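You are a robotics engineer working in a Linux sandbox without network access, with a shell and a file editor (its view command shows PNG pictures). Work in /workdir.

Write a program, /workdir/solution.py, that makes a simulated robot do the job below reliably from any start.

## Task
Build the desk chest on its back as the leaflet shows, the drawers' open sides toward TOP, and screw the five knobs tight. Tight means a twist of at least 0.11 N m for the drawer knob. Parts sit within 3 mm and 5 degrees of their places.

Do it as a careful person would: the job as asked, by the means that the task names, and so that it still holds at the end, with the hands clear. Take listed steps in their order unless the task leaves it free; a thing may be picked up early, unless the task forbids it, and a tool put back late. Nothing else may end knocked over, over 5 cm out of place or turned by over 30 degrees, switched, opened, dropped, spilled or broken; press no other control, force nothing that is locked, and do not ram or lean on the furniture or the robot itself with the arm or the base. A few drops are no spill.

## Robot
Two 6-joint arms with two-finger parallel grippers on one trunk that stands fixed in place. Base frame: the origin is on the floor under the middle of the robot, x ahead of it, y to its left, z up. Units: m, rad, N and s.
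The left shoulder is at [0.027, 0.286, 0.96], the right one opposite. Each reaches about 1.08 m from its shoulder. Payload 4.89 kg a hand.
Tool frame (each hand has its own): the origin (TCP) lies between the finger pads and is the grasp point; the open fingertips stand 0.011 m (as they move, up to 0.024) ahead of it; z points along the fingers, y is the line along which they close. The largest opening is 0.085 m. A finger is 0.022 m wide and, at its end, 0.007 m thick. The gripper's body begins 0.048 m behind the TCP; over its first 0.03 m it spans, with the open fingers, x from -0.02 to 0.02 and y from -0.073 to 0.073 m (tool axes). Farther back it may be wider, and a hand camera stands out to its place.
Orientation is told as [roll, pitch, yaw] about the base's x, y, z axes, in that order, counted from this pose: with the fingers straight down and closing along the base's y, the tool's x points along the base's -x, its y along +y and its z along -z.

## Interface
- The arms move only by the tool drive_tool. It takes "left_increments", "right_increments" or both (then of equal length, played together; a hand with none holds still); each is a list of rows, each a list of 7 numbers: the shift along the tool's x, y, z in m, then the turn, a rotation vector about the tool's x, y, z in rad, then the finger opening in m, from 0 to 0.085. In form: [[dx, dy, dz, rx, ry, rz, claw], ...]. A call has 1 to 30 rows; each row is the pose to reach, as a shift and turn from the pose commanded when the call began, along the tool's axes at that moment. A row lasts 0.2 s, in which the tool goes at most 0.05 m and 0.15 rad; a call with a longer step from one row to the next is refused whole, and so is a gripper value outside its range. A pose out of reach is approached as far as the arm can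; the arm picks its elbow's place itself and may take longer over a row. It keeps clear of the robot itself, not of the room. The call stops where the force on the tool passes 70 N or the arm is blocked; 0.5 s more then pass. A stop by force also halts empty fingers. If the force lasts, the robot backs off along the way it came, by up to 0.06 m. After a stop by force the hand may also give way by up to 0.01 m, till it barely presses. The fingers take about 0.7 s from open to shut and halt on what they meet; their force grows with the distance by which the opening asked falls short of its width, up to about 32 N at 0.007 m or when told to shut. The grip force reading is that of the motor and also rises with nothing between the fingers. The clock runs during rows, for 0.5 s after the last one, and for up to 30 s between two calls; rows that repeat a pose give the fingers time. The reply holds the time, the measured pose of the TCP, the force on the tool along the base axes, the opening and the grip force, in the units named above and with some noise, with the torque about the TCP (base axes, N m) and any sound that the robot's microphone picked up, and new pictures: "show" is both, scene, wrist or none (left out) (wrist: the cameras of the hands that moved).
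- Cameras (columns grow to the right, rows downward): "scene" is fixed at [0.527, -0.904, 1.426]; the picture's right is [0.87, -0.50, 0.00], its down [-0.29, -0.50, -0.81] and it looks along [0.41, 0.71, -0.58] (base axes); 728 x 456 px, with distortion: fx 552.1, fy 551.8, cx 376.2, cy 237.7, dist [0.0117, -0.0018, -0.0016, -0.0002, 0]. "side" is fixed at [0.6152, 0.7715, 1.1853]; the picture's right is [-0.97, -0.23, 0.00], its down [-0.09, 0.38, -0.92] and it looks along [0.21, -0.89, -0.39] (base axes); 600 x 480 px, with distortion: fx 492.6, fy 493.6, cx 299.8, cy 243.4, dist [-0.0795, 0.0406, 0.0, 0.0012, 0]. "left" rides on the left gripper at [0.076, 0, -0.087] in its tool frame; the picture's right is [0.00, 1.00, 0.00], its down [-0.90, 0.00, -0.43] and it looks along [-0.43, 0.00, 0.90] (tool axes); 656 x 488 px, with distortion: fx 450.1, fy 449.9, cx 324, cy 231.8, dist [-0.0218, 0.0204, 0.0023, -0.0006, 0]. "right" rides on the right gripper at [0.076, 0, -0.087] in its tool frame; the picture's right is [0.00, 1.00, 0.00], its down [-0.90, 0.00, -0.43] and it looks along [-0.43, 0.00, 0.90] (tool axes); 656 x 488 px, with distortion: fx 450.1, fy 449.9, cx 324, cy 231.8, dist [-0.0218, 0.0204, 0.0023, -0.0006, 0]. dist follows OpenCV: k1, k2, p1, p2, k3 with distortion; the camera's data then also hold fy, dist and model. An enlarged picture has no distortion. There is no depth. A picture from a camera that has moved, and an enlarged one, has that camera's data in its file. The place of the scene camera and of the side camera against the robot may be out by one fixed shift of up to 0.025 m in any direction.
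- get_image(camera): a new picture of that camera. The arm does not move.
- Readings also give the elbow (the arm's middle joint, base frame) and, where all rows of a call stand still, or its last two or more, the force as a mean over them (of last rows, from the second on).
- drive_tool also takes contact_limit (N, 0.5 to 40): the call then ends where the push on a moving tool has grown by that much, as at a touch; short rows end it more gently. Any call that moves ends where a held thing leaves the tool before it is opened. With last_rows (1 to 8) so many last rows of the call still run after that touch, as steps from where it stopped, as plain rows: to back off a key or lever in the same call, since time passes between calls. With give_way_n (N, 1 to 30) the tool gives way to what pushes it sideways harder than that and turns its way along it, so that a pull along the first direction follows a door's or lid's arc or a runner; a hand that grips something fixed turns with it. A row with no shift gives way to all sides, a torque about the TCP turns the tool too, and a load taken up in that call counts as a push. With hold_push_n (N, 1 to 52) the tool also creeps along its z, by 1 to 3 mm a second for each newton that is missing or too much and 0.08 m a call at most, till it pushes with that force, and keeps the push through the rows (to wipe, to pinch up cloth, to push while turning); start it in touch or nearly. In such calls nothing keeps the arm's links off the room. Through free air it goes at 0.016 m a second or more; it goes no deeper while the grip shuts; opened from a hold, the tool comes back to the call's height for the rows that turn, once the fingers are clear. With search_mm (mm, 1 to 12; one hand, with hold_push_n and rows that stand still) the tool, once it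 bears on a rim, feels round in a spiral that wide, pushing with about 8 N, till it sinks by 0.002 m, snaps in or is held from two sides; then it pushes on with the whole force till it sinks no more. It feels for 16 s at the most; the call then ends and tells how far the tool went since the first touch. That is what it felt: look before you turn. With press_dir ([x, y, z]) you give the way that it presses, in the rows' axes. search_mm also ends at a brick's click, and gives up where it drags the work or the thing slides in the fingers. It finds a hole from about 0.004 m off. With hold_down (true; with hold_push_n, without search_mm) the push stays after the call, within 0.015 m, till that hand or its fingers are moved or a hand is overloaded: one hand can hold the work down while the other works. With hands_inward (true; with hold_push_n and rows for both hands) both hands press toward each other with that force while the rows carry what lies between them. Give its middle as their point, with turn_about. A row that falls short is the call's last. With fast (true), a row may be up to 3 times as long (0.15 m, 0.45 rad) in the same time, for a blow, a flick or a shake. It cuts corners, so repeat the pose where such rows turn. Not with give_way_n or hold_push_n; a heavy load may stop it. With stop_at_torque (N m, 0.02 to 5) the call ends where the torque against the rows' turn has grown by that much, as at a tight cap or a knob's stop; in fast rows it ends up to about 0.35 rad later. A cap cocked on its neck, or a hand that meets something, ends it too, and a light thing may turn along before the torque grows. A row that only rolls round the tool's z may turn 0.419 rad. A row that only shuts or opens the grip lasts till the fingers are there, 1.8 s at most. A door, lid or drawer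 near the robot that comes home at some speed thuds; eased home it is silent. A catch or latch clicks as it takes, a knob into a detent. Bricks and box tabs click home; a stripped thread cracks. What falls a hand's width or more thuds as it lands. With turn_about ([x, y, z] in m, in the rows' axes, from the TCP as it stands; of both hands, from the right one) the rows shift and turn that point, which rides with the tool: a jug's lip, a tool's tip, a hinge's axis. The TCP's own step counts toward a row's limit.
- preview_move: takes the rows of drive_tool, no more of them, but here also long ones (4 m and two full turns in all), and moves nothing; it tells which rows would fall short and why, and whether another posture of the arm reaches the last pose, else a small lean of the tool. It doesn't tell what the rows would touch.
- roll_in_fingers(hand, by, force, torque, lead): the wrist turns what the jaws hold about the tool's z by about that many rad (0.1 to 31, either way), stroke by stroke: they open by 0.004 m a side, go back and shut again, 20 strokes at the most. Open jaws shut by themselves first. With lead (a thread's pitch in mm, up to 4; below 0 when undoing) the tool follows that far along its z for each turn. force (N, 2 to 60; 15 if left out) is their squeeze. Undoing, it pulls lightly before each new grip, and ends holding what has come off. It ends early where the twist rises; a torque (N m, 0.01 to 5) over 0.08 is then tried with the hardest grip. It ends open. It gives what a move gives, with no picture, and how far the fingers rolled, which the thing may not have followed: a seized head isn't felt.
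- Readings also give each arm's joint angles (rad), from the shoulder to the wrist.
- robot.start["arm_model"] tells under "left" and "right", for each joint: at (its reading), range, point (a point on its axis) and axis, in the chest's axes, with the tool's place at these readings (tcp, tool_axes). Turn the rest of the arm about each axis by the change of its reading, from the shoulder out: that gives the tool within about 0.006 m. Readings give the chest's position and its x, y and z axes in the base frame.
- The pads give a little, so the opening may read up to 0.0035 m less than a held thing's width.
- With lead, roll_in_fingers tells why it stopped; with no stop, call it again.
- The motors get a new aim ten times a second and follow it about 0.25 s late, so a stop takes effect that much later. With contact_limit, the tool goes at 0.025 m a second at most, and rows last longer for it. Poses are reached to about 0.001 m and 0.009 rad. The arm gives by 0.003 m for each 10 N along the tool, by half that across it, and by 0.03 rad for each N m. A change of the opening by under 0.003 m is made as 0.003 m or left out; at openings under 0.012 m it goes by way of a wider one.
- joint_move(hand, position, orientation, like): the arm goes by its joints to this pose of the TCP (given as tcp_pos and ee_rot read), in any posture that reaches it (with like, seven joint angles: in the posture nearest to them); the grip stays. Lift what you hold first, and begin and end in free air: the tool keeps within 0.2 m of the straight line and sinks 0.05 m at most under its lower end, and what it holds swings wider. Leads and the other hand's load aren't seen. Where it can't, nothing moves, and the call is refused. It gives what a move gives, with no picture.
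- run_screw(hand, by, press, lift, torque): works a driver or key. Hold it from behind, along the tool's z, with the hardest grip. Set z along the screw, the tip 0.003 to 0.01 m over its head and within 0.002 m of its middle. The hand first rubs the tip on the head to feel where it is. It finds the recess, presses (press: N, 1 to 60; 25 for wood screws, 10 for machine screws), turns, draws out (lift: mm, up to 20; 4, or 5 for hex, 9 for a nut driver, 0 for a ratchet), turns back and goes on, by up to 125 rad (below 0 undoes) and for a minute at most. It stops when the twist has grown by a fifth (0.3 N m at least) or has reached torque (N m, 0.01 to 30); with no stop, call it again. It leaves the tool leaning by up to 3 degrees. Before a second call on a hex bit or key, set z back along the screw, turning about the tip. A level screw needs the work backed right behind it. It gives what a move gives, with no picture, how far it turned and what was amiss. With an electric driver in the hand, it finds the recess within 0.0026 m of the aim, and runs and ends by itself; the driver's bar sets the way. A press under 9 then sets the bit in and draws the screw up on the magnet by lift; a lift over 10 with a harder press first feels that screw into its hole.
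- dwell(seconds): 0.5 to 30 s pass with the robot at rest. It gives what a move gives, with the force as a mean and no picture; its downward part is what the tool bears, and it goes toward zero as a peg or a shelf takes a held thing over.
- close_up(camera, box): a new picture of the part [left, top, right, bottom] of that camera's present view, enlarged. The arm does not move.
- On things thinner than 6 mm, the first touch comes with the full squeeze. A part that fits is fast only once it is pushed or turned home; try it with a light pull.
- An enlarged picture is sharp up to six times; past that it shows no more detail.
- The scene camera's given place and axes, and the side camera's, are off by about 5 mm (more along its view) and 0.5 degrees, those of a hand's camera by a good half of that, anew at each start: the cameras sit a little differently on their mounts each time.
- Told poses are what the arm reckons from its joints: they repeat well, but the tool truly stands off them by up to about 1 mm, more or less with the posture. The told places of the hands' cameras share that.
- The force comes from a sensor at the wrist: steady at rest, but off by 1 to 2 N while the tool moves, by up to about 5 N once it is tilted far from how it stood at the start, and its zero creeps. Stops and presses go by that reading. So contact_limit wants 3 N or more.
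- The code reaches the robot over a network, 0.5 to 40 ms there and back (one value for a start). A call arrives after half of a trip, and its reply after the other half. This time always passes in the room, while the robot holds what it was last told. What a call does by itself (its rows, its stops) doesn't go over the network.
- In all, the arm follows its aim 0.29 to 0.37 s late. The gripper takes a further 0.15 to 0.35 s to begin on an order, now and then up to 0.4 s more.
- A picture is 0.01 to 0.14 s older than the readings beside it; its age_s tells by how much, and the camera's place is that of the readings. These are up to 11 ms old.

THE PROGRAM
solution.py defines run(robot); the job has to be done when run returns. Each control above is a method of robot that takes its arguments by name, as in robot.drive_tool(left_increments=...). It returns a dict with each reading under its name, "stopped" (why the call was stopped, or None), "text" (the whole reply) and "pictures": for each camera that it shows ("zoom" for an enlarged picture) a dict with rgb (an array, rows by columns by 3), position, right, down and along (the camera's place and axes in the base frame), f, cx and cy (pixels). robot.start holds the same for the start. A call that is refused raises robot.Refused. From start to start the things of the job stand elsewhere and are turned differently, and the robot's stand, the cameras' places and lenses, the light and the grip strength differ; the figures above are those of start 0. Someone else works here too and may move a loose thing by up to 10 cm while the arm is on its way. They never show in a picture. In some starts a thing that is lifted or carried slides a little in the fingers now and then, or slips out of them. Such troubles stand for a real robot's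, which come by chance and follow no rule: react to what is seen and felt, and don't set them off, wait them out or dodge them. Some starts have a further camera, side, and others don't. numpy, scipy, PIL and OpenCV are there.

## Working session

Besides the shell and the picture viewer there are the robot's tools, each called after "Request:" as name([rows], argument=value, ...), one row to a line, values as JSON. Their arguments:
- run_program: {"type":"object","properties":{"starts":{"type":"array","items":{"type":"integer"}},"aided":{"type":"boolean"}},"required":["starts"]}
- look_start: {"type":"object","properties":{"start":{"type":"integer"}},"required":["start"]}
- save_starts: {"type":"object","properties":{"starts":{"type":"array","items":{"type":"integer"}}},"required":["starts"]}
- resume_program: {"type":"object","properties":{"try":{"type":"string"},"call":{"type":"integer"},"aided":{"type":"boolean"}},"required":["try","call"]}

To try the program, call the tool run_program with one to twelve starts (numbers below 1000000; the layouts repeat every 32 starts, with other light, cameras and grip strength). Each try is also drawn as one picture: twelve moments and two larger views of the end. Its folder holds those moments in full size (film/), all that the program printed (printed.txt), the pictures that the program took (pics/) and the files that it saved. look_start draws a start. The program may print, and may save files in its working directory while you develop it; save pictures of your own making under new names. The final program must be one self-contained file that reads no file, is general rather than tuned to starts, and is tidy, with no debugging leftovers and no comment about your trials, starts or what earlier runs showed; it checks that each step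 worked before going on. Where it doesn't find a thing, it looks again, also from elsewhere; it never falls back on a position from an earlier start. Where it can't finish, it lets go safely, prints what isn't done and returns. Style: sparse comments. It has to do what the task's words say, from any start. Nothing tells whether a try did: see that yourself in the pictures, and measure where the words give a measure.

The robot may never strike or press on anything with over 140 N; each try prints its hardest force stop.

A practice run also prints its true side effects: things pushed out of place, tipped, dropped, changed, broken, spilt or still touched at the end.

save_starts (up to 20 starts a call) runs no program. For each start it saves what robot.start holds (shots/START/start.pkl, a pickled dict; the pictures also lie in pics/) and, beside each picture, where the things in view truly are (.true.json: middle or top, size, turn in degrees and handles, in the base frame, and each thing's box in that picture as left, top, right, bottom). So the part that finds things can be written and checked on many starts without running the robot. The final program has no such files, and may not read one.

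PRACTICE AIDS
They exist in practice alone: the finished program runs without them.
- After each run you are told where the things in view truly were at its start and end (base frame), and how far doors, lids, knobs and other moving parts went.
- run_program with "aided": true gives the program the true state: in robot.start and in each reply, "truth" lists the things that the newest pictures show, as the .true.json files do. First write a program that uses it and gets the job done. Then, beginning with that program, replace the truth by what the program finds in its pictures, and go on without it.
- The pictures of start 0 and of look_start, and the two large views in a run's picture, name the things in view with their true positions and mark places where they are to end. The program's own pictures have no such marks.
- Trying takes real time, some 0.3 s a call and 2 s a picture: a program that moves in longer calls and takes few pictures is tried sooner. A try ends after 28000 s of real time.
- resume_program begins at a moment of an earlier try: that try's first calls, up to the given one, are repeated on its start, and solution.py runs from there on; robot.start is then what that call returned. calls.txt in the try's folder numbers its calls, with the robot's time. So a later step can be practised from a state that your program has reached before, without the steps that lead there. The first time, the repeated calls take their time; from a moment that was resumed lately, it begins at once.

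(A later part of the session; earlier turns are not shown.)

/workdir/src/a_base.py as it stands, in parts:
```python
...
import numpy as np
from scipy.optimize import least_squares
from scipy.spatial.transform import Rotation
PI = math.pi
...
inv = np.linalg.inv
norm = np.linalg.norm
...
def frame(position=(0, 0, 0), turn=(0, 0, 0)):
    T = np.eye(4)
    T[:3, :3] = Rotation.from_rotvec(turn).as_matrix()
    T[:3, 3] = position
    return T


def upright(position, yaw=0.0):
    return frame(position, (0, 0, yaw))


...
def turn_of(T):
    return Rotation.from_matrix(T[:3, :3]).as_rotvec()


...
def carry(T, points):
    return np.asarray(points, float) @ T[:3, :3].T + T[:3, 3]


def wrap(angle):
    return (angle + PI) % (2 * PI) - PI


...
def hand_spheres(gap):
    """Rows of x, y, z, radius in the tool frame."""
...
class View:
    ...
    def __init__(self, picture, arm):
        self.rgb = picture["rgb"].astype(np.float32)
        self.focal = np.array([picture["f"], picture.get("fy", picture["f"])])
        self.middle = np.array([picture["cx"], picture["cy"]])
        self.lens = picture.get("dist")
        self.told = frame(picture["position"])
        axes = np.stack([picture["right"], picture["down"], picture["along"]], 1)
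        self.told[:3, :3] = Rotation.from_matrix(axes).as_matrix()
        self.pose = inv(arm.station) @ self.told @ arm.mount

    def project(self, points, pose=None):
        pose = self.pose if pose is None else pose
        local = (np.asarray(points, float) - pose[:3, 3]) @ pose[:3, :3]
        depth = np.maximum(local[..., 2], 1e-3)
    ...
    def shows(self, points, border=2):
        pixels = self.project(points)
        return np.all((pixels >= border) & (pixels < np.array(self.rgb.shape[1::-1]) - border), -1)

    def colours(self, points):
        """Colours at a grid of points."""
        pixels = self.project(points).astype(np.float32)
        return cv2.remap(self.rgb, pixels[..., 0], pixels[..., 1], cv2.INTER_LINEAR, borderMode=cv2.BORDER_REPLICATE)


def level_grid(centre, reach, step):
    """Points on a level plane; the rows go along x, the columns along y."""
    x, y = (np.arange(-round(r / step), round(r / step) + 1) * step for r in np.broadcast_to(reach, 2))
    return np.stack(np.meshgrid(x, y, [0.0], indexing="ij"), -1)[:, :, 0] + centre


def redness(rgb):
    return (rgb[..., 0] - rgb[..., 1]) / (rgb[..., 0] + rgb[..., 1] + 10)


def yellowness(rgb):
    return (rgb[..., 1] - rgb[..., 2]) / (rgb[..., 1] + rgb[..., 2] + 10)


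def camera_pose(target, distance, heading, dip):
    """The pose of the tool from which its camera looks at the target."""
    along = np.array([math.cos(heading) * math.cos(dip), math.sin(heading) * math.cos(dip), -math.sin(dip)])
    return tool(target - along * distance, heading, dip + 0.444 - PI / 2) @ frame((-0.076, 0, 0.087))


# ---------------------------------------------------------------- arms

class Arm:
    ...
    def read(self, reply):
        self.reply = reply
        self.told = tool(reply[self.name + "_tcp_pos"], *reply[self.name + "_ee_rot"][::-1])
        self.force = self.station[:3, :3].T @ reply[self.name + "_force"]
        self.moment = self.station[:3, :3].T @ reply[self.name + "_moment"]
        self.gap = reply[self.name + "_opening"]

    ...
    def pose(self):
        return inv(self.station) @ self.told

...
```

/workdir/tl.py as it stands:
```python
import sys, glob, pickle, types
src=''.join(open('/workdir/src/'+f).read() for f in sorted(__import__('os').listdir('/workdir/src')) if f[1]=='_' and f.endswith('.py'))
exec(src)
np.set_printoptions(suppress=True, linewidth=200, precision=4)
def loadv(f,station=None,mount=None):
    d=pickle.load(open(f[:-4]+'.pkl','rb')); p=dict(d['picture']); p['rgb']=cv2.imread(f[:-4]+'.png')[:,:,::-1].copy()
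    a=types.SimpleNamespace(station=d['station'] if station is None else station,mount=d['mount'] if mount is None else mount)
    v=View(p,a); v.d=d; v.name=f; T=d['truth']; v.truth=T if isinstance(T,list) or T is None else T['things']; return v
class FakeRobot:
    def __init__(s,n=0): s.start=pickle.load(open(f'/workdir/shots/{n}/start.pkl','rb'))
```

View /workdir/tmp/a.png

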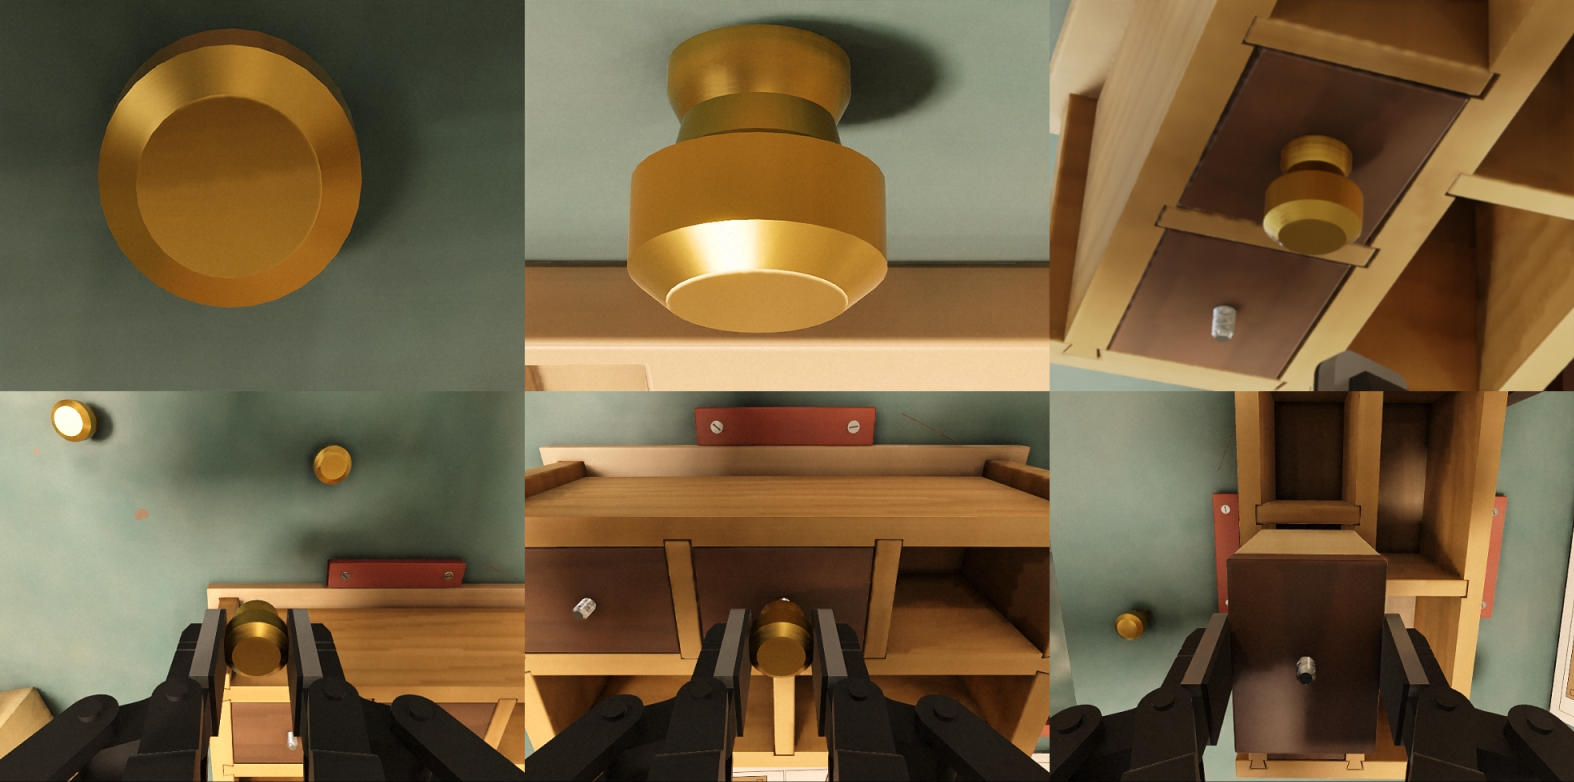

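```bash
cd /workdir && python3 - <<'E'
s=open('src/a_base.py').read()
s=s.replace('''        self.pose = inv(arm.station) @ self.told @ arm.mount

''','''        self.pose = inv(arm.station) @ self.told @ arm.mount
        self.fingers = hand_spheres(arm.gap)[:18]
        self.fingers[:, :3] = carry(arm.pose, self.fingers[:, :3])

''',1)
s=s.replace('''    def colours(self, points):
''','''    def sees(self, points, margin=0.004):
        """Which points are in the picture and not behind the hand's own fingers."""
        rays = points - self.pose[:3, 3]
        lengths = norm(rays, axis=-1)
        seen = self.shows(points)
        for *centre, radius in self.fingers:
            centre = centre - self.pose[:3, 3]
            along = rays @ centre / lengths
            seen &= (centre @ centre - along ** 2 > (radius + margin) ** 2) | (along > lengths + radius)
        return seen

    def colours(self, points):
''',1)
s=s.replace('''def camera_pose(''','''def brownness(rgb):
    return redness(rgb) - 0.6 * yellowness(rgb)


def camera_pose(''',1)
s=s.replace('''# ---------------------------------------------------------------- arms
''','''def polygon_edges(corners, z, lid=1, piece=0.008):
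    """Pieces of a level, anticlockwise outline: start, end and the normals of the two faces that meet there."""
    edges = []
    corners = np.c_[corners, [z] * len(corners)]
    for a, b in zip(corners, np.roll(corners, -1, 0)):
        out = np.cross(b - a, (0, 0, 1)) / norm(b - a)
        points = np.linspace(a, b, max(1, round(norm(b - a) / piece)) + 1)
        edges += [(p, q, out, (0, 0, lid)) for p, q in zip(points, points[1:])]
    return np.array(edges)


def rectangle(length, width):
    return np.array([(-1, -1), (1, -1), (1, 1), (-1, 1)]) * (length / 2, width / 2)


def circle(radius):
    angles = np.arange(20) * PI / 10
    return np.c_[np.cos(angles), np.sin(angles)] * radius * 1.008


def edge_profiles(view, edges, T, moves, reach, blur):
    """For each visible piece: the edge strength across it, and its shift in pixels for each unit of the moves."""
    ends, faces = carry(T, edges[:, :2]), edges[:, 2:] @ T[:3, :3].T
    middles = ends.mean(1)
    sight = view.pose[:3, 3] - middles
    facing = np.einsum("nkj,nj->nk", faces, sight).max(1) > 0.05 * norm(sight, axis=1)
    pixels = view.project(ends)
    along = pixels[:, 1] - pixels[:, 0]
    keep = facing & view.sees(ends).all(1) & (norm(along, axis=1) > 1.5)
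    if not keep.any():
        return np.zeros((0, 4 * reach + 1)), np.zeros((0, len(moves)))
    pixels, along, middles = pixels[keep], along[keep], edges[keep, :2].mean(1)
    across = along[:, ::-1] * (1, -1) / norm(along, axis=1)[:, None]
    offsets = np.arange(-2 * reach, 2 * reach + 1) / 2
    samples = (pixels[:, None, None, 0] + np.linspace(0.1, 0.9, 7)[:, None] * along[:, None, None]
               + offsets[:, None, None] * across[:, None, None]).reshape(len(pixels), -1, 2).astype(np.float32)
    rgb = cv2.remap(view.rgb, samples[..., 0], samples[..., 1], cv2.INTER_LINEAR, borderMode=cv2.BORDER_REPLICATE)
    slope = gaussian_filter1d(np.log(rgb.reshape(len(pixels), -1, 7, 3).mean(2) + 25), 2 * blur, axis=1, order=1)
    grey = slope.mean(-1, keepdims=True)
    strength = np.hypot(grey[..., 0], 1.5 * norm(slope - grey, axis=-1)) * 5 * math.hypot(blur, 1)
    shifts = [np.sum((view.project(carry(T @ frame(m[:3] * 0.01, m[3:] * 0.01), middles))
                      - view.project(carry(T, middles))) * across, 1) * 100 for m in moves]
    return strength / (strength + 0.3), np.stack(shifts, 1)


def fit_outline(views, edges, T, spans):
    """Moves the pose T, within the spans (x, y, z and the turns, in its own axes), onto the edges in the pictures.

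    Gives the pose and the share of the visible pieces that lie on a clear edge.
    """
    moves = np.diag(spans)[np.nonzero(spans)]
    steps = np.array(list(itertools.product(np.linspace(-1, 1, 17 if len(moves) < 4 else 11), repeat=len(moves))))
    for scale in (1, 0.3, 0.1, 0.05):
        reach = 3 + int(max(norm(view.project(carry(T @ frame(*(sign * scale * moves.sum(0)).reshape(2, 3)), edges[:, 0]))
                                 - view.project(carry(T, edges[:, 0])), axis=1).max() for view in views for sign in (-1, 1)))
        reach = min(reach, 60)
        found = [edge_profiles(view, edges, T, moves * scale, reach + 4, max(0.7, reach / 14)) for view in views]
        strength, shifts = (np.concatenate(part) for part in zip(*found))
        if len(strength) < 6:
            return T, 0.0
        places = np.arange(strength.shape[1]) / 2 - reach - 4
        scores = sum(np.interp(steps @ shift, places, profile) for profile, shift in zip(strength, shifts))
        T = T @ frame(*(steps[scores.argmax()] @ moves * scale).reshape(2, 3))
    near, peak = strength[:, abs(places) <= 1].max(1), strength[:, abs(places) <= 3].max(1)
    return T, np.mean((near > 0.22) & (near > 0.95 * peak))


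# ---------------------------------------------------------------- arms
''',1)
s=s.replace("from scipy.optimize","from scipy.ndimage import gaussian_filter1d\nfrom scipy.optimize")
open('src/a_base.py','w').write(s)
s=open('tl.py').read()
s=s.replace("mount=d['mount'] if mount is None else mount)","mount=d['mount'] if mount is None else mount,gap=d.get('gap',0.085),pose=d.get('tool',np.eye(4)))")
s+='''
def draw(v,edges,T,k=3,pad=15):
    px=v.project(carry(T,edges[:,:2])); lo=np.maximum(px.reshape(-1,2).min(0)-pad,0).astype(int); hi=np.minimum(px.reshape(-1,2).max(0)+pad,v.rgb.shape[1::-1]).astype(int)
    if (hi-lo).min()<4: return np.zeros((10,10,3),np.uint8)
    im=cv2.resize(v.rgb[lo[1]:hi[1],lo[0]:hi[0],::-1].astype(np.uint8),None,fx=k,fy=k,interpolation=cv2.INTER_CUBIC)
    ends, faces = carry(T, edges[:, :2]), edges[:, 2:] @ T[:3, :3].T; sight=v.pose[:3,3]-ends.mean(1)
    ok=(np.einsum("nkj,nj->nk", faces, sight).max(1)>0.05*norm(sight,axis=1))&v.sees(ends).all(1)
    for p in px[ok].mean(1): cv2.circle(im,tuple((((p-lo+0.5)*k-0.5)*16).astype(int)),20,(255,255,0),-1,cv2.LINE_AA,4)
    return im
def sheet(ims,cols,size,out='tmp/a.png'):
    cells=[]
    for im in ims:
        s=min(size[0]/im.shape[1],size[1]/im.shape[0]); r=cv2.resize(im,None,fx=s,fy=s,interpolation=cv2.INTER_AREA); c=np.zeros((size[1],size[0],3),np.uint8); c[:r.shape[0],:r.shape[1]]=r[:size[1],:size[0]]; cells.append(c)
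    while len(cells)%cols: cells.append(cells[0]*0)
    cv2.imwrite(out,np.vstack([np.hstack(cells[i:i+cols]) for i in range(0,len(cells),cols)]))
'''
open('tl.py','w').write(s)
E
cat > src/c_loose.py <<'E'


# ---------------------------------------------------------------- finding drawers and knobs

DRAWER_TOP, DRAWER_DEPTH, SMALL, WIDE = 0.085, 0.050, 0.070, 0.110
KNOB_EDGES = np.concatenate([polygon_edges(circle(0.0079), 0.0228), polygon_edges(circle(0.0113), 0.0195),
                             polygon_edges(circle(0.0113), 0.0118, -1)])


def drawer_edges(length):
    outline = rectangle(length, DRAWER_DEPTH)
    return np.concatenate([polygon_edges(outline, 0), polygon_edges(outline, -0.008, -1)])


def merged(views, grid, feature):
    """The mean of a feature over the views, at points of a level plane, and where any view saw it."""
    seen = [view.sees(grid) for view in views]
    total = sum(feature(view.colours(grid)) * mask for view, mask in zip(views, seen))
    return (total / np.maximum(sum(seen), 1)).astype(np.float32), sum(seen) > 0


def peaks(scores, grid, least, apart):
    scores = scores.copy()
    while scores.max() > least:
        at = np.unravel_index(scores.argmax(), scores.shape)
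        yield at
        scores[norm(grid - grid[at], axis=-1) < apart] = least


def find_drawers(views, centre, reach):
    """Lengths and poses of the brown drawer fronts. A pose is the middle of the front, x along it."""
    step = 0.002
    grid = level_grid((*centre[:2], DRAWER_TOP - 0.002), reach, step)
    brown, seen = merged(views, grid, lambda rgb: np.clip(brownness(rgb) / 0.08, -0.2, 1))
    kinds = list(itertools.product((SMALL, WIDE), np.arange(0, PI, PI / 36)))
    scores = []
    for length, yaw in kinds:
        x, y, _ = abs(np.moveaxis(carry(upright((0, 0, 0), -yaw), level_grid((0, 0, 0), 0.075, step)), -1, 0))
        beyond = np.maximum(x - length / 2, y - DRAWER_DEPTH / 2)
        rim, ends, flanks = (beyond > -0.010) & (beyond < -0.001), x > length / 2, y > DRAWER_DEPTH / 2
        ring = (beyond > 0.003) & (beyond < 0.011)
        parts = [(0.5, beyond < 0), (0.5, rim), (-0.5, ring & ends), (-0.5, ring & flanks)]
        scores.append(cv2.filter2D(brown, -1, sum(weight * mask / mask.sum() for weight, mask in parts)))
    drawers = []
    for at in peaks(np.max(scores, 0) * seen, grid, 0.3, 0.05):
        length, yaw = kinds[np.argmax([score[at] for score in scores])]
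        start = upright((*grid[at][:2], DRAWER_TOP), yaw)
        T, share = fit_outline(views, drawer_edges(length), start, (0.005, 0.005, 0, 0, 0, 0.12))
        drawers.append((length, T, share, np.max(scores, 0)[at], stud_shows(views, T)))
    return drawers


def stud_shows(views, T):
    """How much greyer the middle of a drawer's front is than the wood round it."""
    contrasts = []
    for view in views:
        grid = carry(T, level_grid((0, 0, 0.004), 0.014, 0.001))
        if view.sees(grid).all():
            red, radius = redness(view.colours(grid)), norm(grid - grid[14, 14], axis=-1)
            contrasts.append(np.median(red[radius > 0.01]) - red[radius < 0.0025].mean())
    return np.median(contrasts) if contrasts else 0.0


def find_knobs(views, centre, reach, base=0.0):
    """Poses of the brass knobs that stand at the given height."""
    step = 0.0015
    grid = level_grid((*centre[:2], base + 0.017), reach, step)
    brass, seen = merged(views, grid, lambda rgb: np.clip(np.maximum((yellowness(rgb) - 0.12) / 0.25,
                                                                     (rgb[..., 1] - 235) / 15), 0, 1))
    radius = norm(level_grid((0, 0, 0), 0.024, step), axis=-1)
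    head, ring = radius < 0.011, (radius > 0.015) & (radius < 0.023)
    scores = cv2.filter2D(brass, -1, head / head.sum() - ring / ring.sum())
    knobs = []
    for at in peaks(scores * seen, grid, 0.3, 0.022):
        T, share = fit_outline(views, KNOB_EDGES, upright((*grid[at][:2], base)), (0.004, 0.004, 0, 0, 0, 0))
        knobs.append((T, share, scores[at]))
    return knobs
E
cat > tmp/t1.py <<'E'
from tl import *
import time
for d in sorted(glob.glob('runs/01[67]_start*')):
    V=[loadv(f) for f in sorted(glob.glob(d+'/0*_sur_r.png'))]; N=[loadv(f) for f in sorted(glob.glob(d+'/0*_near_r.png'))]
    B=inv(V[0].d['station']); TT={tuple(t['centre']):t for v in V for t in v.truth if t['name'] in('small drawer','wide drawer','drawer knob')}
    def cmp(T):
        t=min(TT.values(),key=lambda t:norm(carry(B,t['centre'])[:2]-T[:2,3])); e=(T[:2,3]-carry(B,t['centre'])[:2])*1000
        return '%s e%s %.0f'%(t['name'][:5],e.round(1),np.degrees(wrap(2*(turn_of(T)[2]-np.radians(t['yaw'])))/2)) if norm(e)<20 else 'NONE %s'%T[:2,3].round(2)
    t0=time.time(); D=find_drawers(V,(0.02,-0.25),(0.33,0.45)); print(d,round(time.time()-t0,1))
    for l,T,sh,sc,st in D: print('   ',l,'sh%.2f sc%.2f st%.2f'%(sh,sc,st),cmp(T))
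    print('   knobs',['(%.2f %.2f sh%.2f sc%.2f)'%(*T[:2,3],sh,sc) for T,sh,sc in find_knobs(V,(0.02,-0.25),(0.33,0.45))])
    out=[]
    for i in range(0,len(N),2):
        t=list(TT.values())[i//2]; c=carry(B,t['centre'])
        for vs in (N[i:i+1],N[i+1:i+2]):
            if 'knob' in t['name']: out+=['K sh%.2f sc%.2f '%(sh,sc)+cmp(T) for T,sh,sc in find_knobs(vs,c,0.03)]
            else: out+=['%.2f sh%.2f sc%.2f st%.2f '%(l,sh,sc,st)+cmp(T) for l,T,sh,sc,st in find_drawers(vs,c,0.08) if norm(T[:2,3]-c[:2])<0.04] or ['miss']
    print('   near',' | '.join(out))
E
python3 tmp/t1.py 2>&1 || PYTHONPATH=. python3 tmp/t1.py
```

```text
runs/016_start0 1.6
    0.11 sh0.81 sc0.99 st0.16 wide  e[-0.6 -1.7] 0
    0.07 sh0.82 sc0.97 st0.14 small e[ 0.2 -1.9] 0
    0.11 sh0.94 sc0.95 st0.17 wide  e[-0.4 -2.4] -0
    0.07 sh0.89 sc0.88 st0.12 small e[-0.2 -1.3] -0
    0.07 sh0.94 sc0.80 st0.18 small e[-0.6 -2.6] 0
    0.11 sh0.38 sc0.79 st-0.01 NONE [-0.15  0.17]
    0.07 sh0.34 sc0.56 st0.00 NONE [-0.02  0.12]
    0.07 sh0.49 sc0.53 st-0.03 NONE [ 0.27 -0.63]
    0.07 sh0.43 sc0.52 st0.00 NONE [0.05 0.17]
    0.11 sh0.43 sc0.49 st0.03 NONE [ 0.22 -0.15]
    0.11 sh0.39 sc0.42 st-0.01 NONE [-0.2  0.2]
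    0.07 sh0.42 sc0.39 st-0.01 NONE [ 0.02 -0.36]
    0.11 sh0.22 sc0.37 st-0.01 NONE [-0.12  0.2 ]
    0.07 sh0.27 sc0.34 st0.00 NONE [ 0.08 -0.01]
    0.11 sh0.39 sc0.32 st-0.02 NONE [-0.02 -0.19]
    0.07 sh0.44 sc0.31 st0.01 NONE [ 0.23 -0.02]
    0.07 sh0.41 sc0.30 st-0.01 NONE [ 0.17 -0.33]
   knobs ['(-0.21 0.01 sh0.69 sc0.93)', '(-0.00 -0.45 sh0.75 sc0.92)', '(0.08 -0.50 sh0.73 sc0.92)', '(-0.11 -0.21 sh0.70 sc0.84)', '(-0.20 -0.10 sh0.71 sc0.82)', '(0.26 -0.02 sh0.43 sc0.36)', '(0.32 0.06 sh0.69 sc0.31)', '(0.28 0.04 sh0.40 sc0.30)']
   near 0.07 sh0.78 sc0.65 st0.18 small e[ 0.2 -2. ] 0 | 0.07 sh0.53 sc0.68 st-0.00 small e[-10.5 -10.6] 1 | 0.07 sh0.80 sc0.93 st0.15 small e[ 0.2 -0.5] -0 | 0.07 sh0.84 sc1.06 st0.19 small e[-0.1 -2.1] 0 | 0.07 sh0.96 sc0.98 st0.16 small e[ 0.1 -1.2] 0 | 0.07 sh0.89 sc0.94 st0.18 small e[ 0.2 -2.5] -0 | 0.11 sh0.98 sc0.88 st0.18 wide  e[-0.1 -1.6] -0 | 0.11 sh0.97 sc0.92 st0.19 wide  e[-0.1 -2.6] -0 | 0.11 sh0.81 sc0.94 st0.15 wide  e[-0.6 -1.4] 0 | 0.11 sh0.98 sc1.03 st0.13 wide  e[-0.3 -2.4] 0 | K sh0.88 sc0.94 drawe e[ 0.3 -1.7] 25 | K sh0.84 sc0.95 drawe e[ 0.7 -2.2] 25
runs/017_start14 1.7
    0.07 sh0.85 sc1.10 st0.09 small e[0.4 1.3] 0
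    0.11 sh0.82 sc1.05 st0.15 wide  e[0.5 0. ] 0
    0.11 sh0.96 sc1.05 st0.15 wide  e[-0.1  1. ] 0
    0.07 sh0.93 sc0.95 st0.14 small e[0.2 0.6] -0
    0.07 sh0.91 sc0.83 st0.18 small e[0.7 0.1] -1
    0.11 sh0.40 sc0.77 st-0.01 NONE [-0.15  0.17]
    0.07 sh0.58 sc0.63 st0.00 NONE [0.05 0.17]
    0.07 sh0.29 sc0.58 st0.01 NONE [ 0.27 -0.63]
    0.07 sh0.37 sc0.50 st0.00 NONE [-0.03  0.12]
    0.11 sh0.57 sc0.50 st-0.02 NONE [-0.18  0.2 ]
    0.11 sh0.25 sc0.45 st-0.01 NONE [-0.12  0.2 ]
    0.07 sh0.44 sc0.42 st0.03 NONE [ 0.21 -0.17]
    0.07 sh0.32 sc0.36 st0.00 NONE [ 0.08 -0.21]
    0.11 sh0.20 sc0.35 st-0.01 NONE [ 0.1  -0.31]
    0.07 sh0.18 sc0.35 st0.00 NONE [ 0.05 -0.02]
    0.07 sh0.16 sc0.33 st0.00 NONE [-0.09 -0.03]
    0.07 sh0.47 sc0.33 st-0.01 NONE [ 0.16 -0.36]
    0.07 sh0.24 sc0.33 st-0.01 NONE [ 0.12 -0.44]
    0.07 sh0.35 sc0.30 st-0.00 NONE [ 0.1  -0.69]
    0.11 sh0.40 sc0.30 st-0.00 NONE [0.21 0.02]
   knobs ['(-0.16 -0.08 sh0.71 sc0.95)', '(0.17 -0.10 sh0.71 sc0.91)', '(-0.16 -0.13 sh0.77 sc0.87)', '(-0.17 -0.23 sh0.69 sc0.67)', '(-0.16 -0.31 sh0.66 sc0.63)', '(0.28 -0.65 sh0.37 sc0.40)', '(0.32 0.06 sh0.69 sc0.36)', '(0.26 -0.02 sh0.44 sc0.35)', '(0.17 -0.64 sh0.32 sc0.33)', '(0.26 -0.18 sh0.52 sc0.32)', '(0.15 -0.66 sh0.23 sc0.31)', '(0.12 -0.44 sh0.47 sc0.31)', '(0.26 -0.10 sh0.50 sc0.31)']
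   near 0.07 sh0.91 sc0.81 st0.16 small e[0. 1.] -0 | 0.07 sh0.80 sc0.79 st0.16 small e[ 0.2 -0.8] -0 | 0.07 sh0.98 sc1.13 st0.13 small e[1.1 1.2] 0 | 0.07 sh0.80 sc1.07 st0.17 small e[0.6 0.9] 0 | 0.07 sh0.87 sc1.05 st0.13 small e[1.  0.8] -0 | 0.07 sh0.96 sc1.08 st0.18 small e[0.7 0.3] -0 | 0.11 sh0.98 sc1.00 st0.15 wide  e[0.7 0.5] 0 | 0.11 sh0.89 sc1.04 st0.19 wide  e[ 0.7 -0.1] 0 | 0.11 sh0.83 sc1.07 st0.14 wide  e[1.  1.4] 0 | 0.11 sh0.87 sc1.09 st0.16 wide  e[0.5 0.7] 0 | K sh0.86 sc0.95 drawe e[1.3 0.9] 21 | K sh0.84 sc0.94 drawe e[1. 1.] 21
runs/017_start2 1.2
    0.11 sh0.42 sc0.83 st0.00 NONE [-0.15  0.17]
    0.11 sh0.75 sc0.82 st0.12 wide  e[-2.1 -0.5] 0
    0.07 sh0.95 sc0.77 st0.15 small e[-2.  -1.8] 1
    0.07 sh0.87 sc0.76 st0.14 small e[-2.  -1.7] 0
    0.11 sh0.97 sc0.72 st0.12 wide  e[-3.4 -0.4] 0
    0.07 sh0.94 sc0.65 st0.09 small e[-1.3  0.2] -1
    0.07 sh0.44 sc0.59 st-0.01 NONE [ 0.27 -0.63]
    0.07 sh0.46 sc0.58 st0.01 NONE [-0.02  0.12]
    0.07 sh0.60 sc0.50 st0.05 NONE [ 0.13 -0.02]
    0.07 sh0.40 sc0.44 st0.00 NONE [0.04 0.17]
    0.11 sh0.50 sc0.42 st-0.02 NONE [-0.18  0.2 ]
    0.07 sh0.13 sc0.33 st-0.02 NONE [ 0.04 -0.02]
    0.07 sh0.33 sc0.32 st-0.01 NONE [ 0.02 -0.3 ]
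    0.11 sh0.20 sc0.31 st-0.01 NONE [-0.12  0.19]
   knobs ['(-0.21 -0.04 sh0.64 sc0.97)', '(-0.13 -0.11 sh0.74 sc0.88)', '(-0.06 -0.36 sh0.79 sc0.83)', '(-0.04 -0.43 sh0.80 sc0.80)', '(-0.19 -0.17 sh0.71 sc0.68)', '(0.17 0.12 sh0.47 sc0.44)', '(0.18 0.16 sh0.27 sc0.42)', '(0.15 -0.66 sh0.56 sc0.36)', '(0.25 -0.65 sh0.33 sc0.36)', '(-0.16 -0.65 sh0.24 sc0.34)', '(0.28 -0.68 sh0.32 sc0.32)', '(0.00 -0.30 sh0.43 sc0.31)', '(0.16 -0.65 sh0.27 sc0.31)', '(0.33 -0.65 sh0.21 sc0.31)', '(0.16 -0.03 sh0.47 sc0.30)', '(0.17 0.04 sh0.50 sc0.30)']
   near 0.07 sh0.93 sc0.77 st0.15 small e[-2.8 -1.1] 1 | 0.07 sh0.80 sc0.95 st0.18 small e[-2.3 -2.4] 1 | 0.07 sh1.00 sc0.76 st0.15 small e[-2.8 -0.4] 0 | 0.07 sh0.83 sc0.92 st0.18 small e[-2.6 -2.4] 0 | 0.07 sh0.98 sc0.73 st0.13 small e[-1.9 -0.1] -0 | 0.07 sh0.96 sc0.98 st0.18 small e[-1.9 -1.1] -1 | 0.11 sh1.00 sc0.80 st0.13 wide  e[-2.8 -0.1] 0 | 0.11 sh1.00 sc1.06 st0.19 wide  e[-2.7 -0.7] 0 | 0.11 sh0.80 sc0.79 st0.13 wide  e[-2.2 -0.2] 0 | 0.11 sh0.90 sc0.96 st0.17 wide  e[-2.1 -0.8] 0 | K sh0.80 sc0.95 drawe e[-1.5 -0.5] -53 | K sh0.80 sc0.93 drawe e[-1.3 -0.8] -53
runs/017_start7 1.5
    0.11 sh0.90 sc1.08 st0.13 wide  e[-1.1 -2.2] -0
    0.07 sh0.91 sc1.00 st0.09 small e[-0.9 -1.1] -0
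    0.11 sh0.93 sc0.99 st0.13 wide  e[-1.7 -1.2] 1
    0.07 sh0.87 sc0.94 st0.10 small e[-0.9 -1.4] -0
    0.11 sh0.41 sc0.78 st-0.01 NONE [-0.15  0.16]
    0.07 sh0.89 sc0.77 st0.16 small e[-1.3 -2.2] 0
    0.07 sh0.44 sc0.60 st0.00 NONE [ 0.25 -0.63]
    0.07 sh0.47 sc0.60 st0.00 NONE [0.04 0.17]
    0.11 sh0.47 sc0.48 st-0.03 NONE [-0.18  0.2 ]
    0.07 sh0.27 sc0.47 st0.03 NONE [-0.04  0.09]
    0.07 sh0.40 sc0.46 st-0.01 NONE [ 0.1  -0.26]
    0.07 sh0.52 sc0.45 st0.03 NONE [ 0.21 -0.15]
    0.07 sh0.48 sc0.42 st-0.01 NONE [ 0.23 -0.38]
    0.11 sh0.44 sc0.41 st-0.00 NONE [ 0.02 -0.22]
    0.07 sh0.37 sc0.39 st-0.01 NONE [ 0.13 -0.41]
    0.11 sh0.33 sc0.38 st-0.01 NONE [-0.12  0.2 ]
    0.07 sh0.25 sc0.35 st0.00 NONE [-0.01  0.13]
    0.07 sh0.10 sc0.33 st-0.01 NONE [ 0.04 -0.02]
    0.07 sh0.42 sc0.32 st0.00 NONE [ 0.34 -0.11]
    0.07 sh0.44 sc0.32 st0.01 NONE [ 0.22 -0.01]
    0.07 sh0.25 sc0.30 st0.00 NONE [-0.09 -0.03]
   knobs ['(0.02 -0.37 sh0.77 sc0.95)', '(-0.05 -0.20 sh0.80 sc0.94)', '(-0.17 0.05 sh0.62 sc0.94)', '(-0.10 -0.18 sh0.80 sc0.87)', '(-0.15 -0.11 sh0.79 sc0.87)', '(0.29 -0.66 sh0.45 sc0.32)', '(0.30 0.07 sh0.56 sc0.32)', '(0.25 -0.01 sh0.41 sc0.30)']
   near 0.07 sh0.76 sc0.79 st0.16 small e[-1.5 -0.5] 0 | 0.07 sh0.67 sc0.92 st0.17 small e[-1.8 -2.9] -0 | 0.07 sh0.93 sc1.01 st0.13 small e[-1.1 -0.4] 0 | 0.07 sh0.73 sc1.12 st0.19 small e[-1.9 -2.2] 0 | 0.07 sh0.84 sc1.06 st0.13 small e[-1.4 -0.2] 0 | 0.07 sh0.74 sc1.12 st0.16 small e[-2.3 -2.4] -0 | 0.11 sh1.00 sc1.08 st0.15 wide  e[-1.1 -1.1] -0 | 0.11 sh0.76 sc1.06 st0.17 wide  e[-1.4 -3.1] -0 | 0.11 sh0.70 sc1.02 st0.14 wide  e[-2.   0.6] 1 | 0.11 sh0.85 sc1.07 st0.18 wide  e[-2.6 -2.6] 0 | K sh0.84 sc0.93 drawe e[-0.7 -1.3] 88 | K sh0.84 sc0.95 drawe e[-0.5 -2. ] 88
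runs/017_start9 1.3
    0.07 sh0.88 sc1.13 st0.13 small e[-1.1 -1.2] 1
    0.11 sh0.87 sc1.13 st0.13 wide  e[-0.9 -1.3] -0
    0.07 sh0.83 sc1.07 st0.08 small e[-0.4 -0.8] -0
    0.11 sh0.97 sc1.04 st0.16 wide  e[-0.9 -2.2] -0
    0.07 sh0.93 sc1.04 st0.06 small e[-0.9 -0.6] -0
    0.11 sh0.35 sc0.81 st0.00 NONE [-0.15  0.17]
    0.07 sh0.50 sc0.61 st-0.06 NONE [ 0.27 -0.63]
    0.07 sh0.41 sc0.53 st0.00 NONE [-0.02  0.12]
    0.07 sh0.39 sc0.50 st-0.01 NONE [ 0.18 -0.4 ]
    0.07 sh0.55 sc0.50 st0.00 NONE [0.06 0.17]
    0.11 sh0.55 sc0.49 st-0.01 NONE [-0.18  0.2 ]
    0.07 sh0.38 sc0.48 st-0.01 NONE [ 0.09 -0.36]
    0.11 sh0.16 sc0.43 st-0.01 NONE [-0.12  0.2 ]
    0.07 sh0.34 sc0.40 st-0.01 NONE [ 0.22 -0.23]
    0.07 sh0.25 sc0.38 st0.00 NONE [ 0.22 -0.12]
    0.07 sh0.55 sc0.37 st0.00 NONE [ 0.14 -0.01]
    0.07 sh0.14 sc0.34 st-0.01 NONE [ 0.04 -0.02]
    0.07 sh0.21 sc0.32 st-0.00 NONE [-0.09 -0.03]
   knobs ['(-0.20 -0.06 sh0.66 sc0.97)', '(0.06 -0.25 sh0.67 sc0.94)', '(-0.19 0.03 sh0.66 sc0.94)', '(-0.21 -0.13 sh0.68 sc0.89)', '(-0.13 -0.41 sh0.81 sc0.77)', '(-0.07 -0.54 sh0.49 sc0.47)', '(0.26 -0.65 sh0.50 sc0.41)', '(0.23 0.15 sh0.47 sc0.37)', '(0.17 -0.65 sh0.38 sc0.36)', '(0.19 0.13 sh0.35 sc0.36)', '(0.29 -0.66 sh0.55 sc0.33)', '(0.18 0.05 sh0.50 sc0.32)', '(-0.16 -0.65 sh0.27 sc0.31)', '(0.17 -0.02 sh0.49 sc0.31)', '(0.33 -0.65 sh0.29 sc0.31)']
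   near 0.07 sh1.00 sc1.15 st0.13 small e[-1.3 -0.5] -0 | 0.07 sh0.83 sc1.14 st0.16 small e[-1.3 -1.6] -0 | 0.07 sh1.00 sc1.16 st0.14 small e[-1.5 -0.4] 0 | 0.07 sh0.79 sc0.96 st0.17 small e[-1.1 -1.5] 0 | 0.07 sh0.87 sc1.09 st0.12 small e[-0.2 -0.7] -0 | 0.07 sh0.84 sc1.13 st0.17 small e[-0.4 -1.5] -0 | 0.11 sh0.92 sc0.96 st0.17 wide  e[-1.5 -0.6] 0 | 0.11 sh0.87 sc0.83 st0.16 wide  e[-0.9 -2.6] -0 | 0.11 sh0.89 sc1.15 st0.14 wide  e[-0.3 -0.7] 0 | 0.11 sh0.76 sc1.13 st0.17 wide  e[-0.7 -2. ] -0 | K sh0.82 sc0.93 drawe e[-0.3 -1.2] 58 | K sh0.84 sc0.95 drawe e[-0.5 -1. ] 58
```

```bash
cd /workdir && cat > tmp/t2.py <<'E'
from tl import *
ims=[]; R=[];K=[]
for d in sorted(glob.glob('runs/01[67]_start*')):
    V=[loadv(f) for f in sorted(glob.glob(d+'/0*_sur_r.png'))]; N=[loadv(f) for f in sorted(glob.glob(d+'/0*_near_r.png'))]
    B=inv(V[0].d['station']); TT={tuple(t['centre']):t for v in V for t in v.truth if t['name'] in('small drawer','wide drawer','drawer knob')}
    for i in range(0,len(N),2):
        t=list(TT.values())[i//2]; c=carry(B,t['centre']); vs=N[i:i+2]
        if 'knob' in t['name']:
            T=find_knobs(vs,c,0.03)[0][0]; ims.append(draw(vs[0],KNOB_EDGES,T,8,5))
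            K.append(np.r_[[fit_outline(vs+V,KNOB_EDGES[k:k+20],T,(0.001,0.001,0.002,0,0,0))[0][2,3] for k in (0,20,40)],fit_outline(vs+V,KNOB_EDGES,T,(0.001,0.001,0.002,0,0,0))[0][2,3]]*1000)
        else:
            l,T=[x for x in find_drawers(vs,c,0.08) if norm(x[1][:2,3]-c[:2])<0.04][0][:2]
            up=polygon_edges(rectangle(l,0.05),0); T1,sh=fit_outline(vs,up,T,(0.002,0.002,0.003,0,0,0.02))
            lo=polygon_edges(rectangle(l,0.05),-0.008,-1); T2,sh=fit_outline(vs,lo,T1,(0,0,0.004,0,0,0))
            R.append([T1[2,3]*1000,T2[2,3]*1000-8])
            if i in(2,8) and len(ims)<12: ims.append(draw(vs[1],drawer_edges(l),T,4))
print(np.round(R,1).T); print(np.round(K,2)); sheet(ims[:12],4,(450,400))
E
PYTHONPATH=. python3 tmp/t2.py
```

```text
Traceback (most recent call last):
  File "/workdir/tmp/t2.py", line 1, in <module>
    from tl import *
  File "/workdir/tl.py", line 3, in <module>
    exec(src)
    ~~~~^^^^^
  File "<string>", line 10, in <module>
ModuleNotFoundError: No module named 'cv2'
```

View /workdir/tmp/a.png

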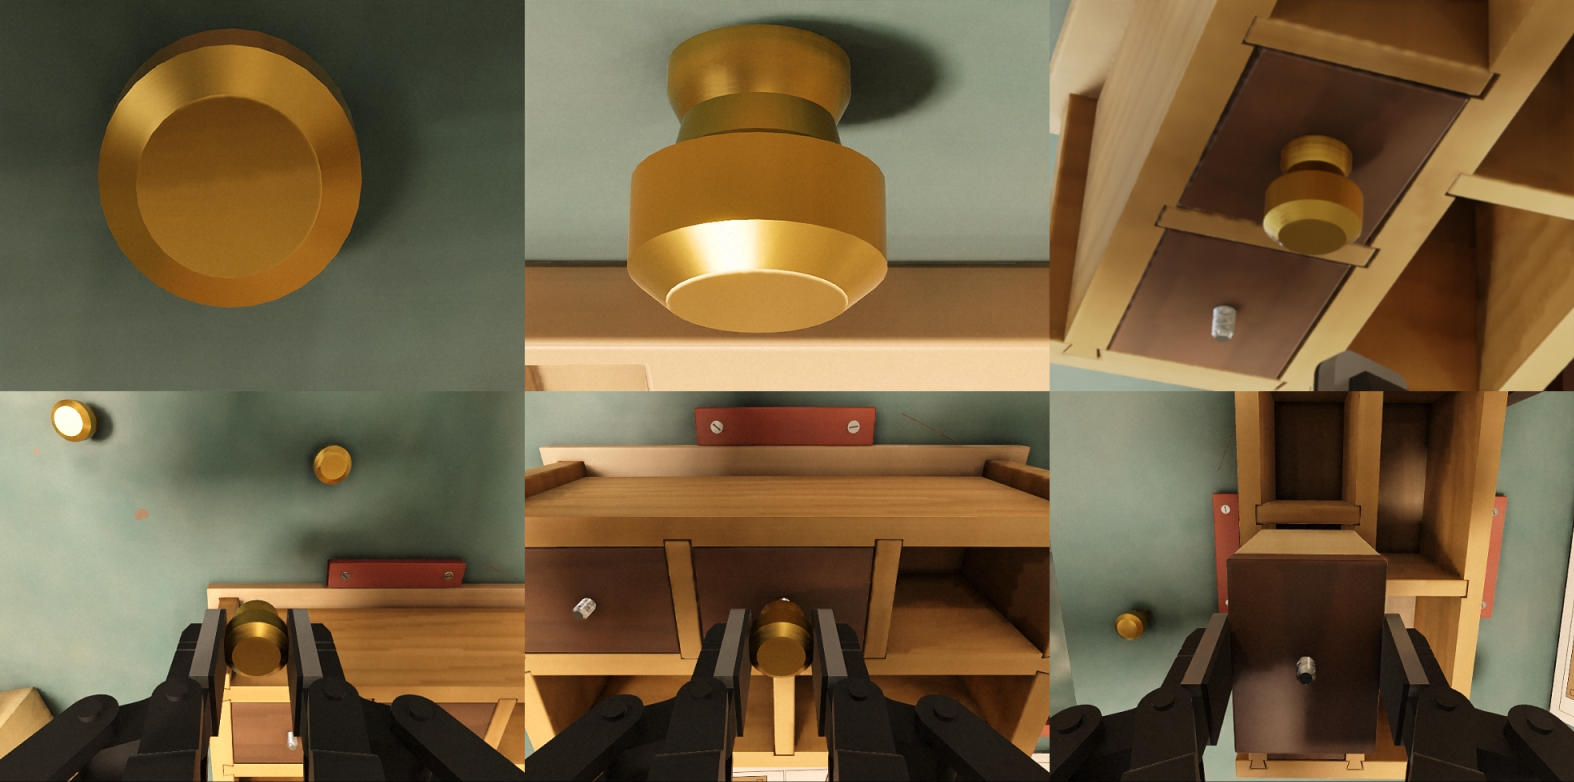

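```bash
cd /workdir && echo $PYTHONPATH && python3 tmp/t2.py
```

```text
[[84.6 84.2 84.2 84.4 84.4 84.2 84.3 85.  84.6 84.6 84.6 84.6 84.  84.8 84.6 83.8 83.6 83.2 83.6 83.6 84.4 84.6 85.  85.  84.6]
 [74.9 74.7 74.2 74.9 73.9 74.7 74.8 75.5 75.1 74.6 75.1 75.1 74.5 75.3 75.1 73.8 73.6 73.2 73.6 73.6 74.9 75.1 75.  75.2 74.6]]
[[ 1.   -0.25 -0.75  0.  ]
 [ 0.75  0.   -0.75  0.  ]
 [ 0.5   0.   -1.25  0.  ]
 [ 0.   -0.5  -1.   -0.75]
 [ 0.5   0.5   0.    0.5 ]]
```

```bash
cd /workdir && sed -i 's/polygon_edges(outline, -0.008, -1)/polygon_edges(outline, -0.0097, -1)/; s/circle(0.0079), 0.0228/circle(0.0079), 0.0233/; s/circle(0.0113), 0.0118, -1/circle(0.0113), 0.011, -1/' src/c_loose.py && python3 tmp/t2.py >/dev/null && cat > tmp/t3.py <<'E'
from tl import *
ims=[];rows=[]
for d in sorted(glob.glob('runs/01[67]_start*')):
    V=[loadv(f) for f in sorted(glob.glob(d+'/0*_sur_r.png'))]; N=[loadv(f) for f in sorted(glob.glob(d+'/0*_near_r.png'))]
    B=inv(V[0].d['station']); TT={tuple(t['centre']):t for v in V for t in v.truth if t['name'] in('small drawer','wide drawer')}
    D=[x for x in find_drawers(V,(0.02,-0.25),(0.33,0.45)) if x[2]>0.62 and x[4]>0.04]
    for l,T,*_ in D:
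        t=min(TT.values(),key=lambda t:norm(carry(B,t['centre'])[:2]-T[:2,3]))
        if math.cos(turn_of(T)[2]-np.radians(t['yaw']))<0: T=T@upright((0,0,0),PI)
        for v in N:
            for s in(1,-1):
                g=level_grid((0,0,0),(0.05,l/2+0.006),0.0007); g=carry(T,np.stack([g[...,1],0*g[...,0]+s*0.025,-g[...,0]-0.0425],-1))
                e=v.pose[:3,3]-g.mean((0,1)); c=T[:3,1]*s@e/norm(e)
                if c>0.3 and norm(e)<0.36 and v.sees(g).mean()>0.9:
                    im=v.colours(g)[...,::-1].astype(np.uint8).copy(); cv2.putText(im,'%s %.1f'%('O' if s<0 else 'C',c),(2,10),0,0.4,(0,255,255),1); ims.append((s,im))
ims.sort(key=lambda a:a[0]); print(len(ims),sum(s<0 for s,_ in ims)); sheet([i for s,i in ims][:84],14,(135,125),'tmp/b.png')
E
python3 tmp/t3.py && python3 -c "
import cv2,numpy as np
a=cv2.imread('tmp/a.png');b=cv2.imread('tmp/b.png');a=cv2.resize(a[:800],(1890,840));cv2.imwrite('tmp/c.png',np.vstack([a[:420],b]))"
```

```text
49 33
```

View /workdir/tmp/c.png

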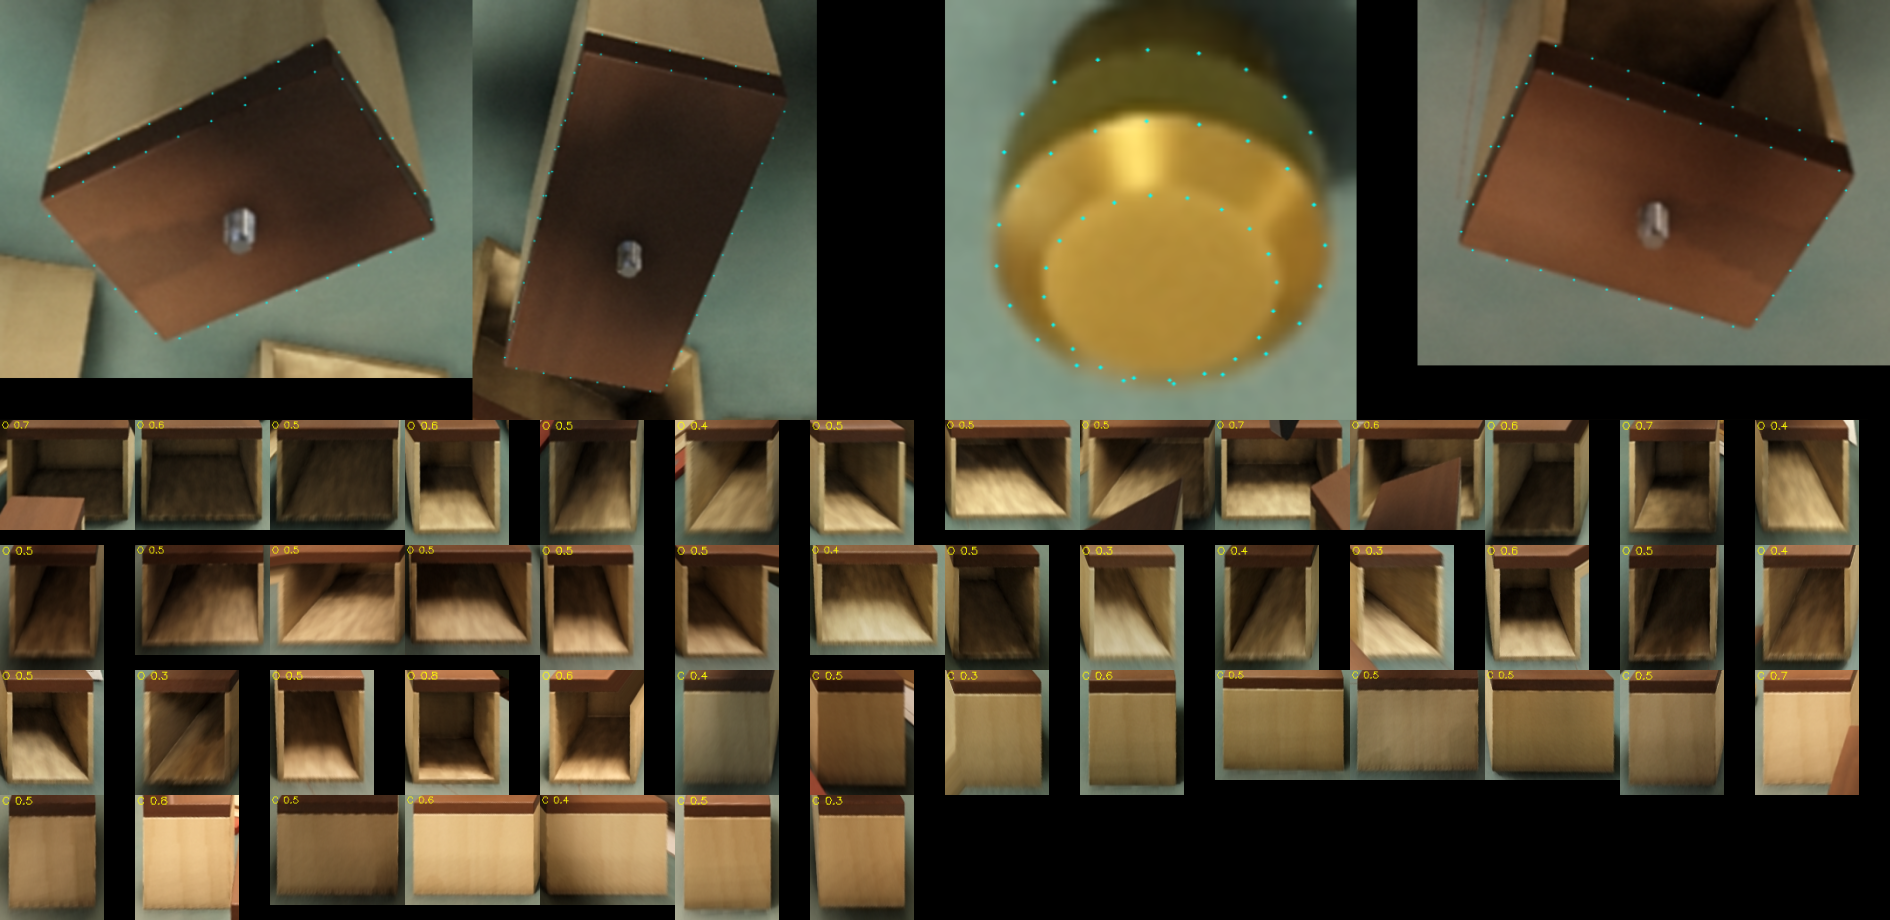

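```bash
cd /workdir && sed -i 's/circle(0.0113), 0.0195/circle(0.0115), 0.0192/; s/circle(0.0113), 0.011,/circle(0.0115), 0.011,/' src/c_loose.py && cat > tmp/t3.py <<'E'
from tl import *
R=[]
for d in sorted(glob.glob('runs/01[67]_start*')):
    V=[loadv(f) for f in sorted(glob.glob(d+'/0*_sur_r.png'))]; N=[loadv(f) for f in sorted(glob.glob(d+'/0*_near_r.png'))]
    B=inv(V[0].d['station']); TT={tuple(t['centre']):t for v in V for t in v.truth if t['name'] in('small drawer','wide drawer')}
    D=[x for x in find_drawers(V,(0.02,-0.25),(0.33,0.45)) if x[2]>0.62 and x[4]>0.04]
    for l,T,*_ in D:
        t=min(TT.values(),key=lambda t:norm(carry(B,t['centre'])[:2]-T[:2,3]))
        if math.cos(turn_of(T)[2]-np.radians(t['yaw']))<0: T=T@upright((0,0,0),PI)
        for v in N+V:
            for s in(1,-1):
                def lum(xs,zs):
                    g=carry(T,np.stack(np.meshgrid(xs,[s*0.025],zs,indexing='ij'),-1)[:,0]); return np.log(np.median(v.colours(g)[...,1])+5) if v.sees(g).all() else np.nan
                e=v.pose[:3,3]-T[:3,3]; c=T[:3,1]*s@e/norm(e)
                xs=np.linspace(-1,1,15)*(l/2-0.012); zs=np.linspace(-0.022,-0.014,5)
                mid=lum(xs,zs); fr=lum(xs,[-0.004,-0.005,-0.006]); rim=min(lum([l/2-0.002,l/2-0.003],zs),lum([-l/2+0.002,-l/2+0.003],zs))
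                if c>0.3 and np.isfinite(mid+fr+rim): R.append((s,c,norm(e),mid-fr,mid-rim))
R=np.array(R)
for s in(1,-1):
  for nm,m in(('near',R[:,2]<0.33),('far',R[:,2]>=0.33)):
    a=R[(R[:,0]==s)&m]; print(s,nm,len(a),'vs front',np.percentile(a[:,3],[0,5,50,95,100]).round(2),'vs rim',np.percentile(a[:,4],[0,5,50,95,100]).round(2),'sum',np.percentile(a[:,3]+a[:,4],[0,5,50,95,100]).round(2))
E
python3 tmp/t3.py
```

```text
1 near 17 vs front [0.9  0.93 1.18 1.3  1.3 ] vs rim [-0.04 -0.    0.04  0.21  0.38] sum [0.97 0.98 1.24 1.44 1.45]
1 far 19 vs front [0.93 0.93 1.14 1.24 1.28] vs rim [-0.01 -0.    0.04  0.19  0.21] sum [0.97 0.99 1.17 1.33 1.44]
-1 near 35 vs front [-0.73 -0.62  0.01  0.34  0.73] vs rim [-1.74 -1.63 -1.17 -0.33  0.19] sum [-2.35 -2.14 -1.17 -0.18  0.92]
-1 far 38 vs front [-0.82 -0.55 -0.24  0.58  0.86] vs rim [-1.95 -1.74 -1.34 -0.37 -0.22] sum [-2.76 -2.25 -1.61  0.23  0.49]
```

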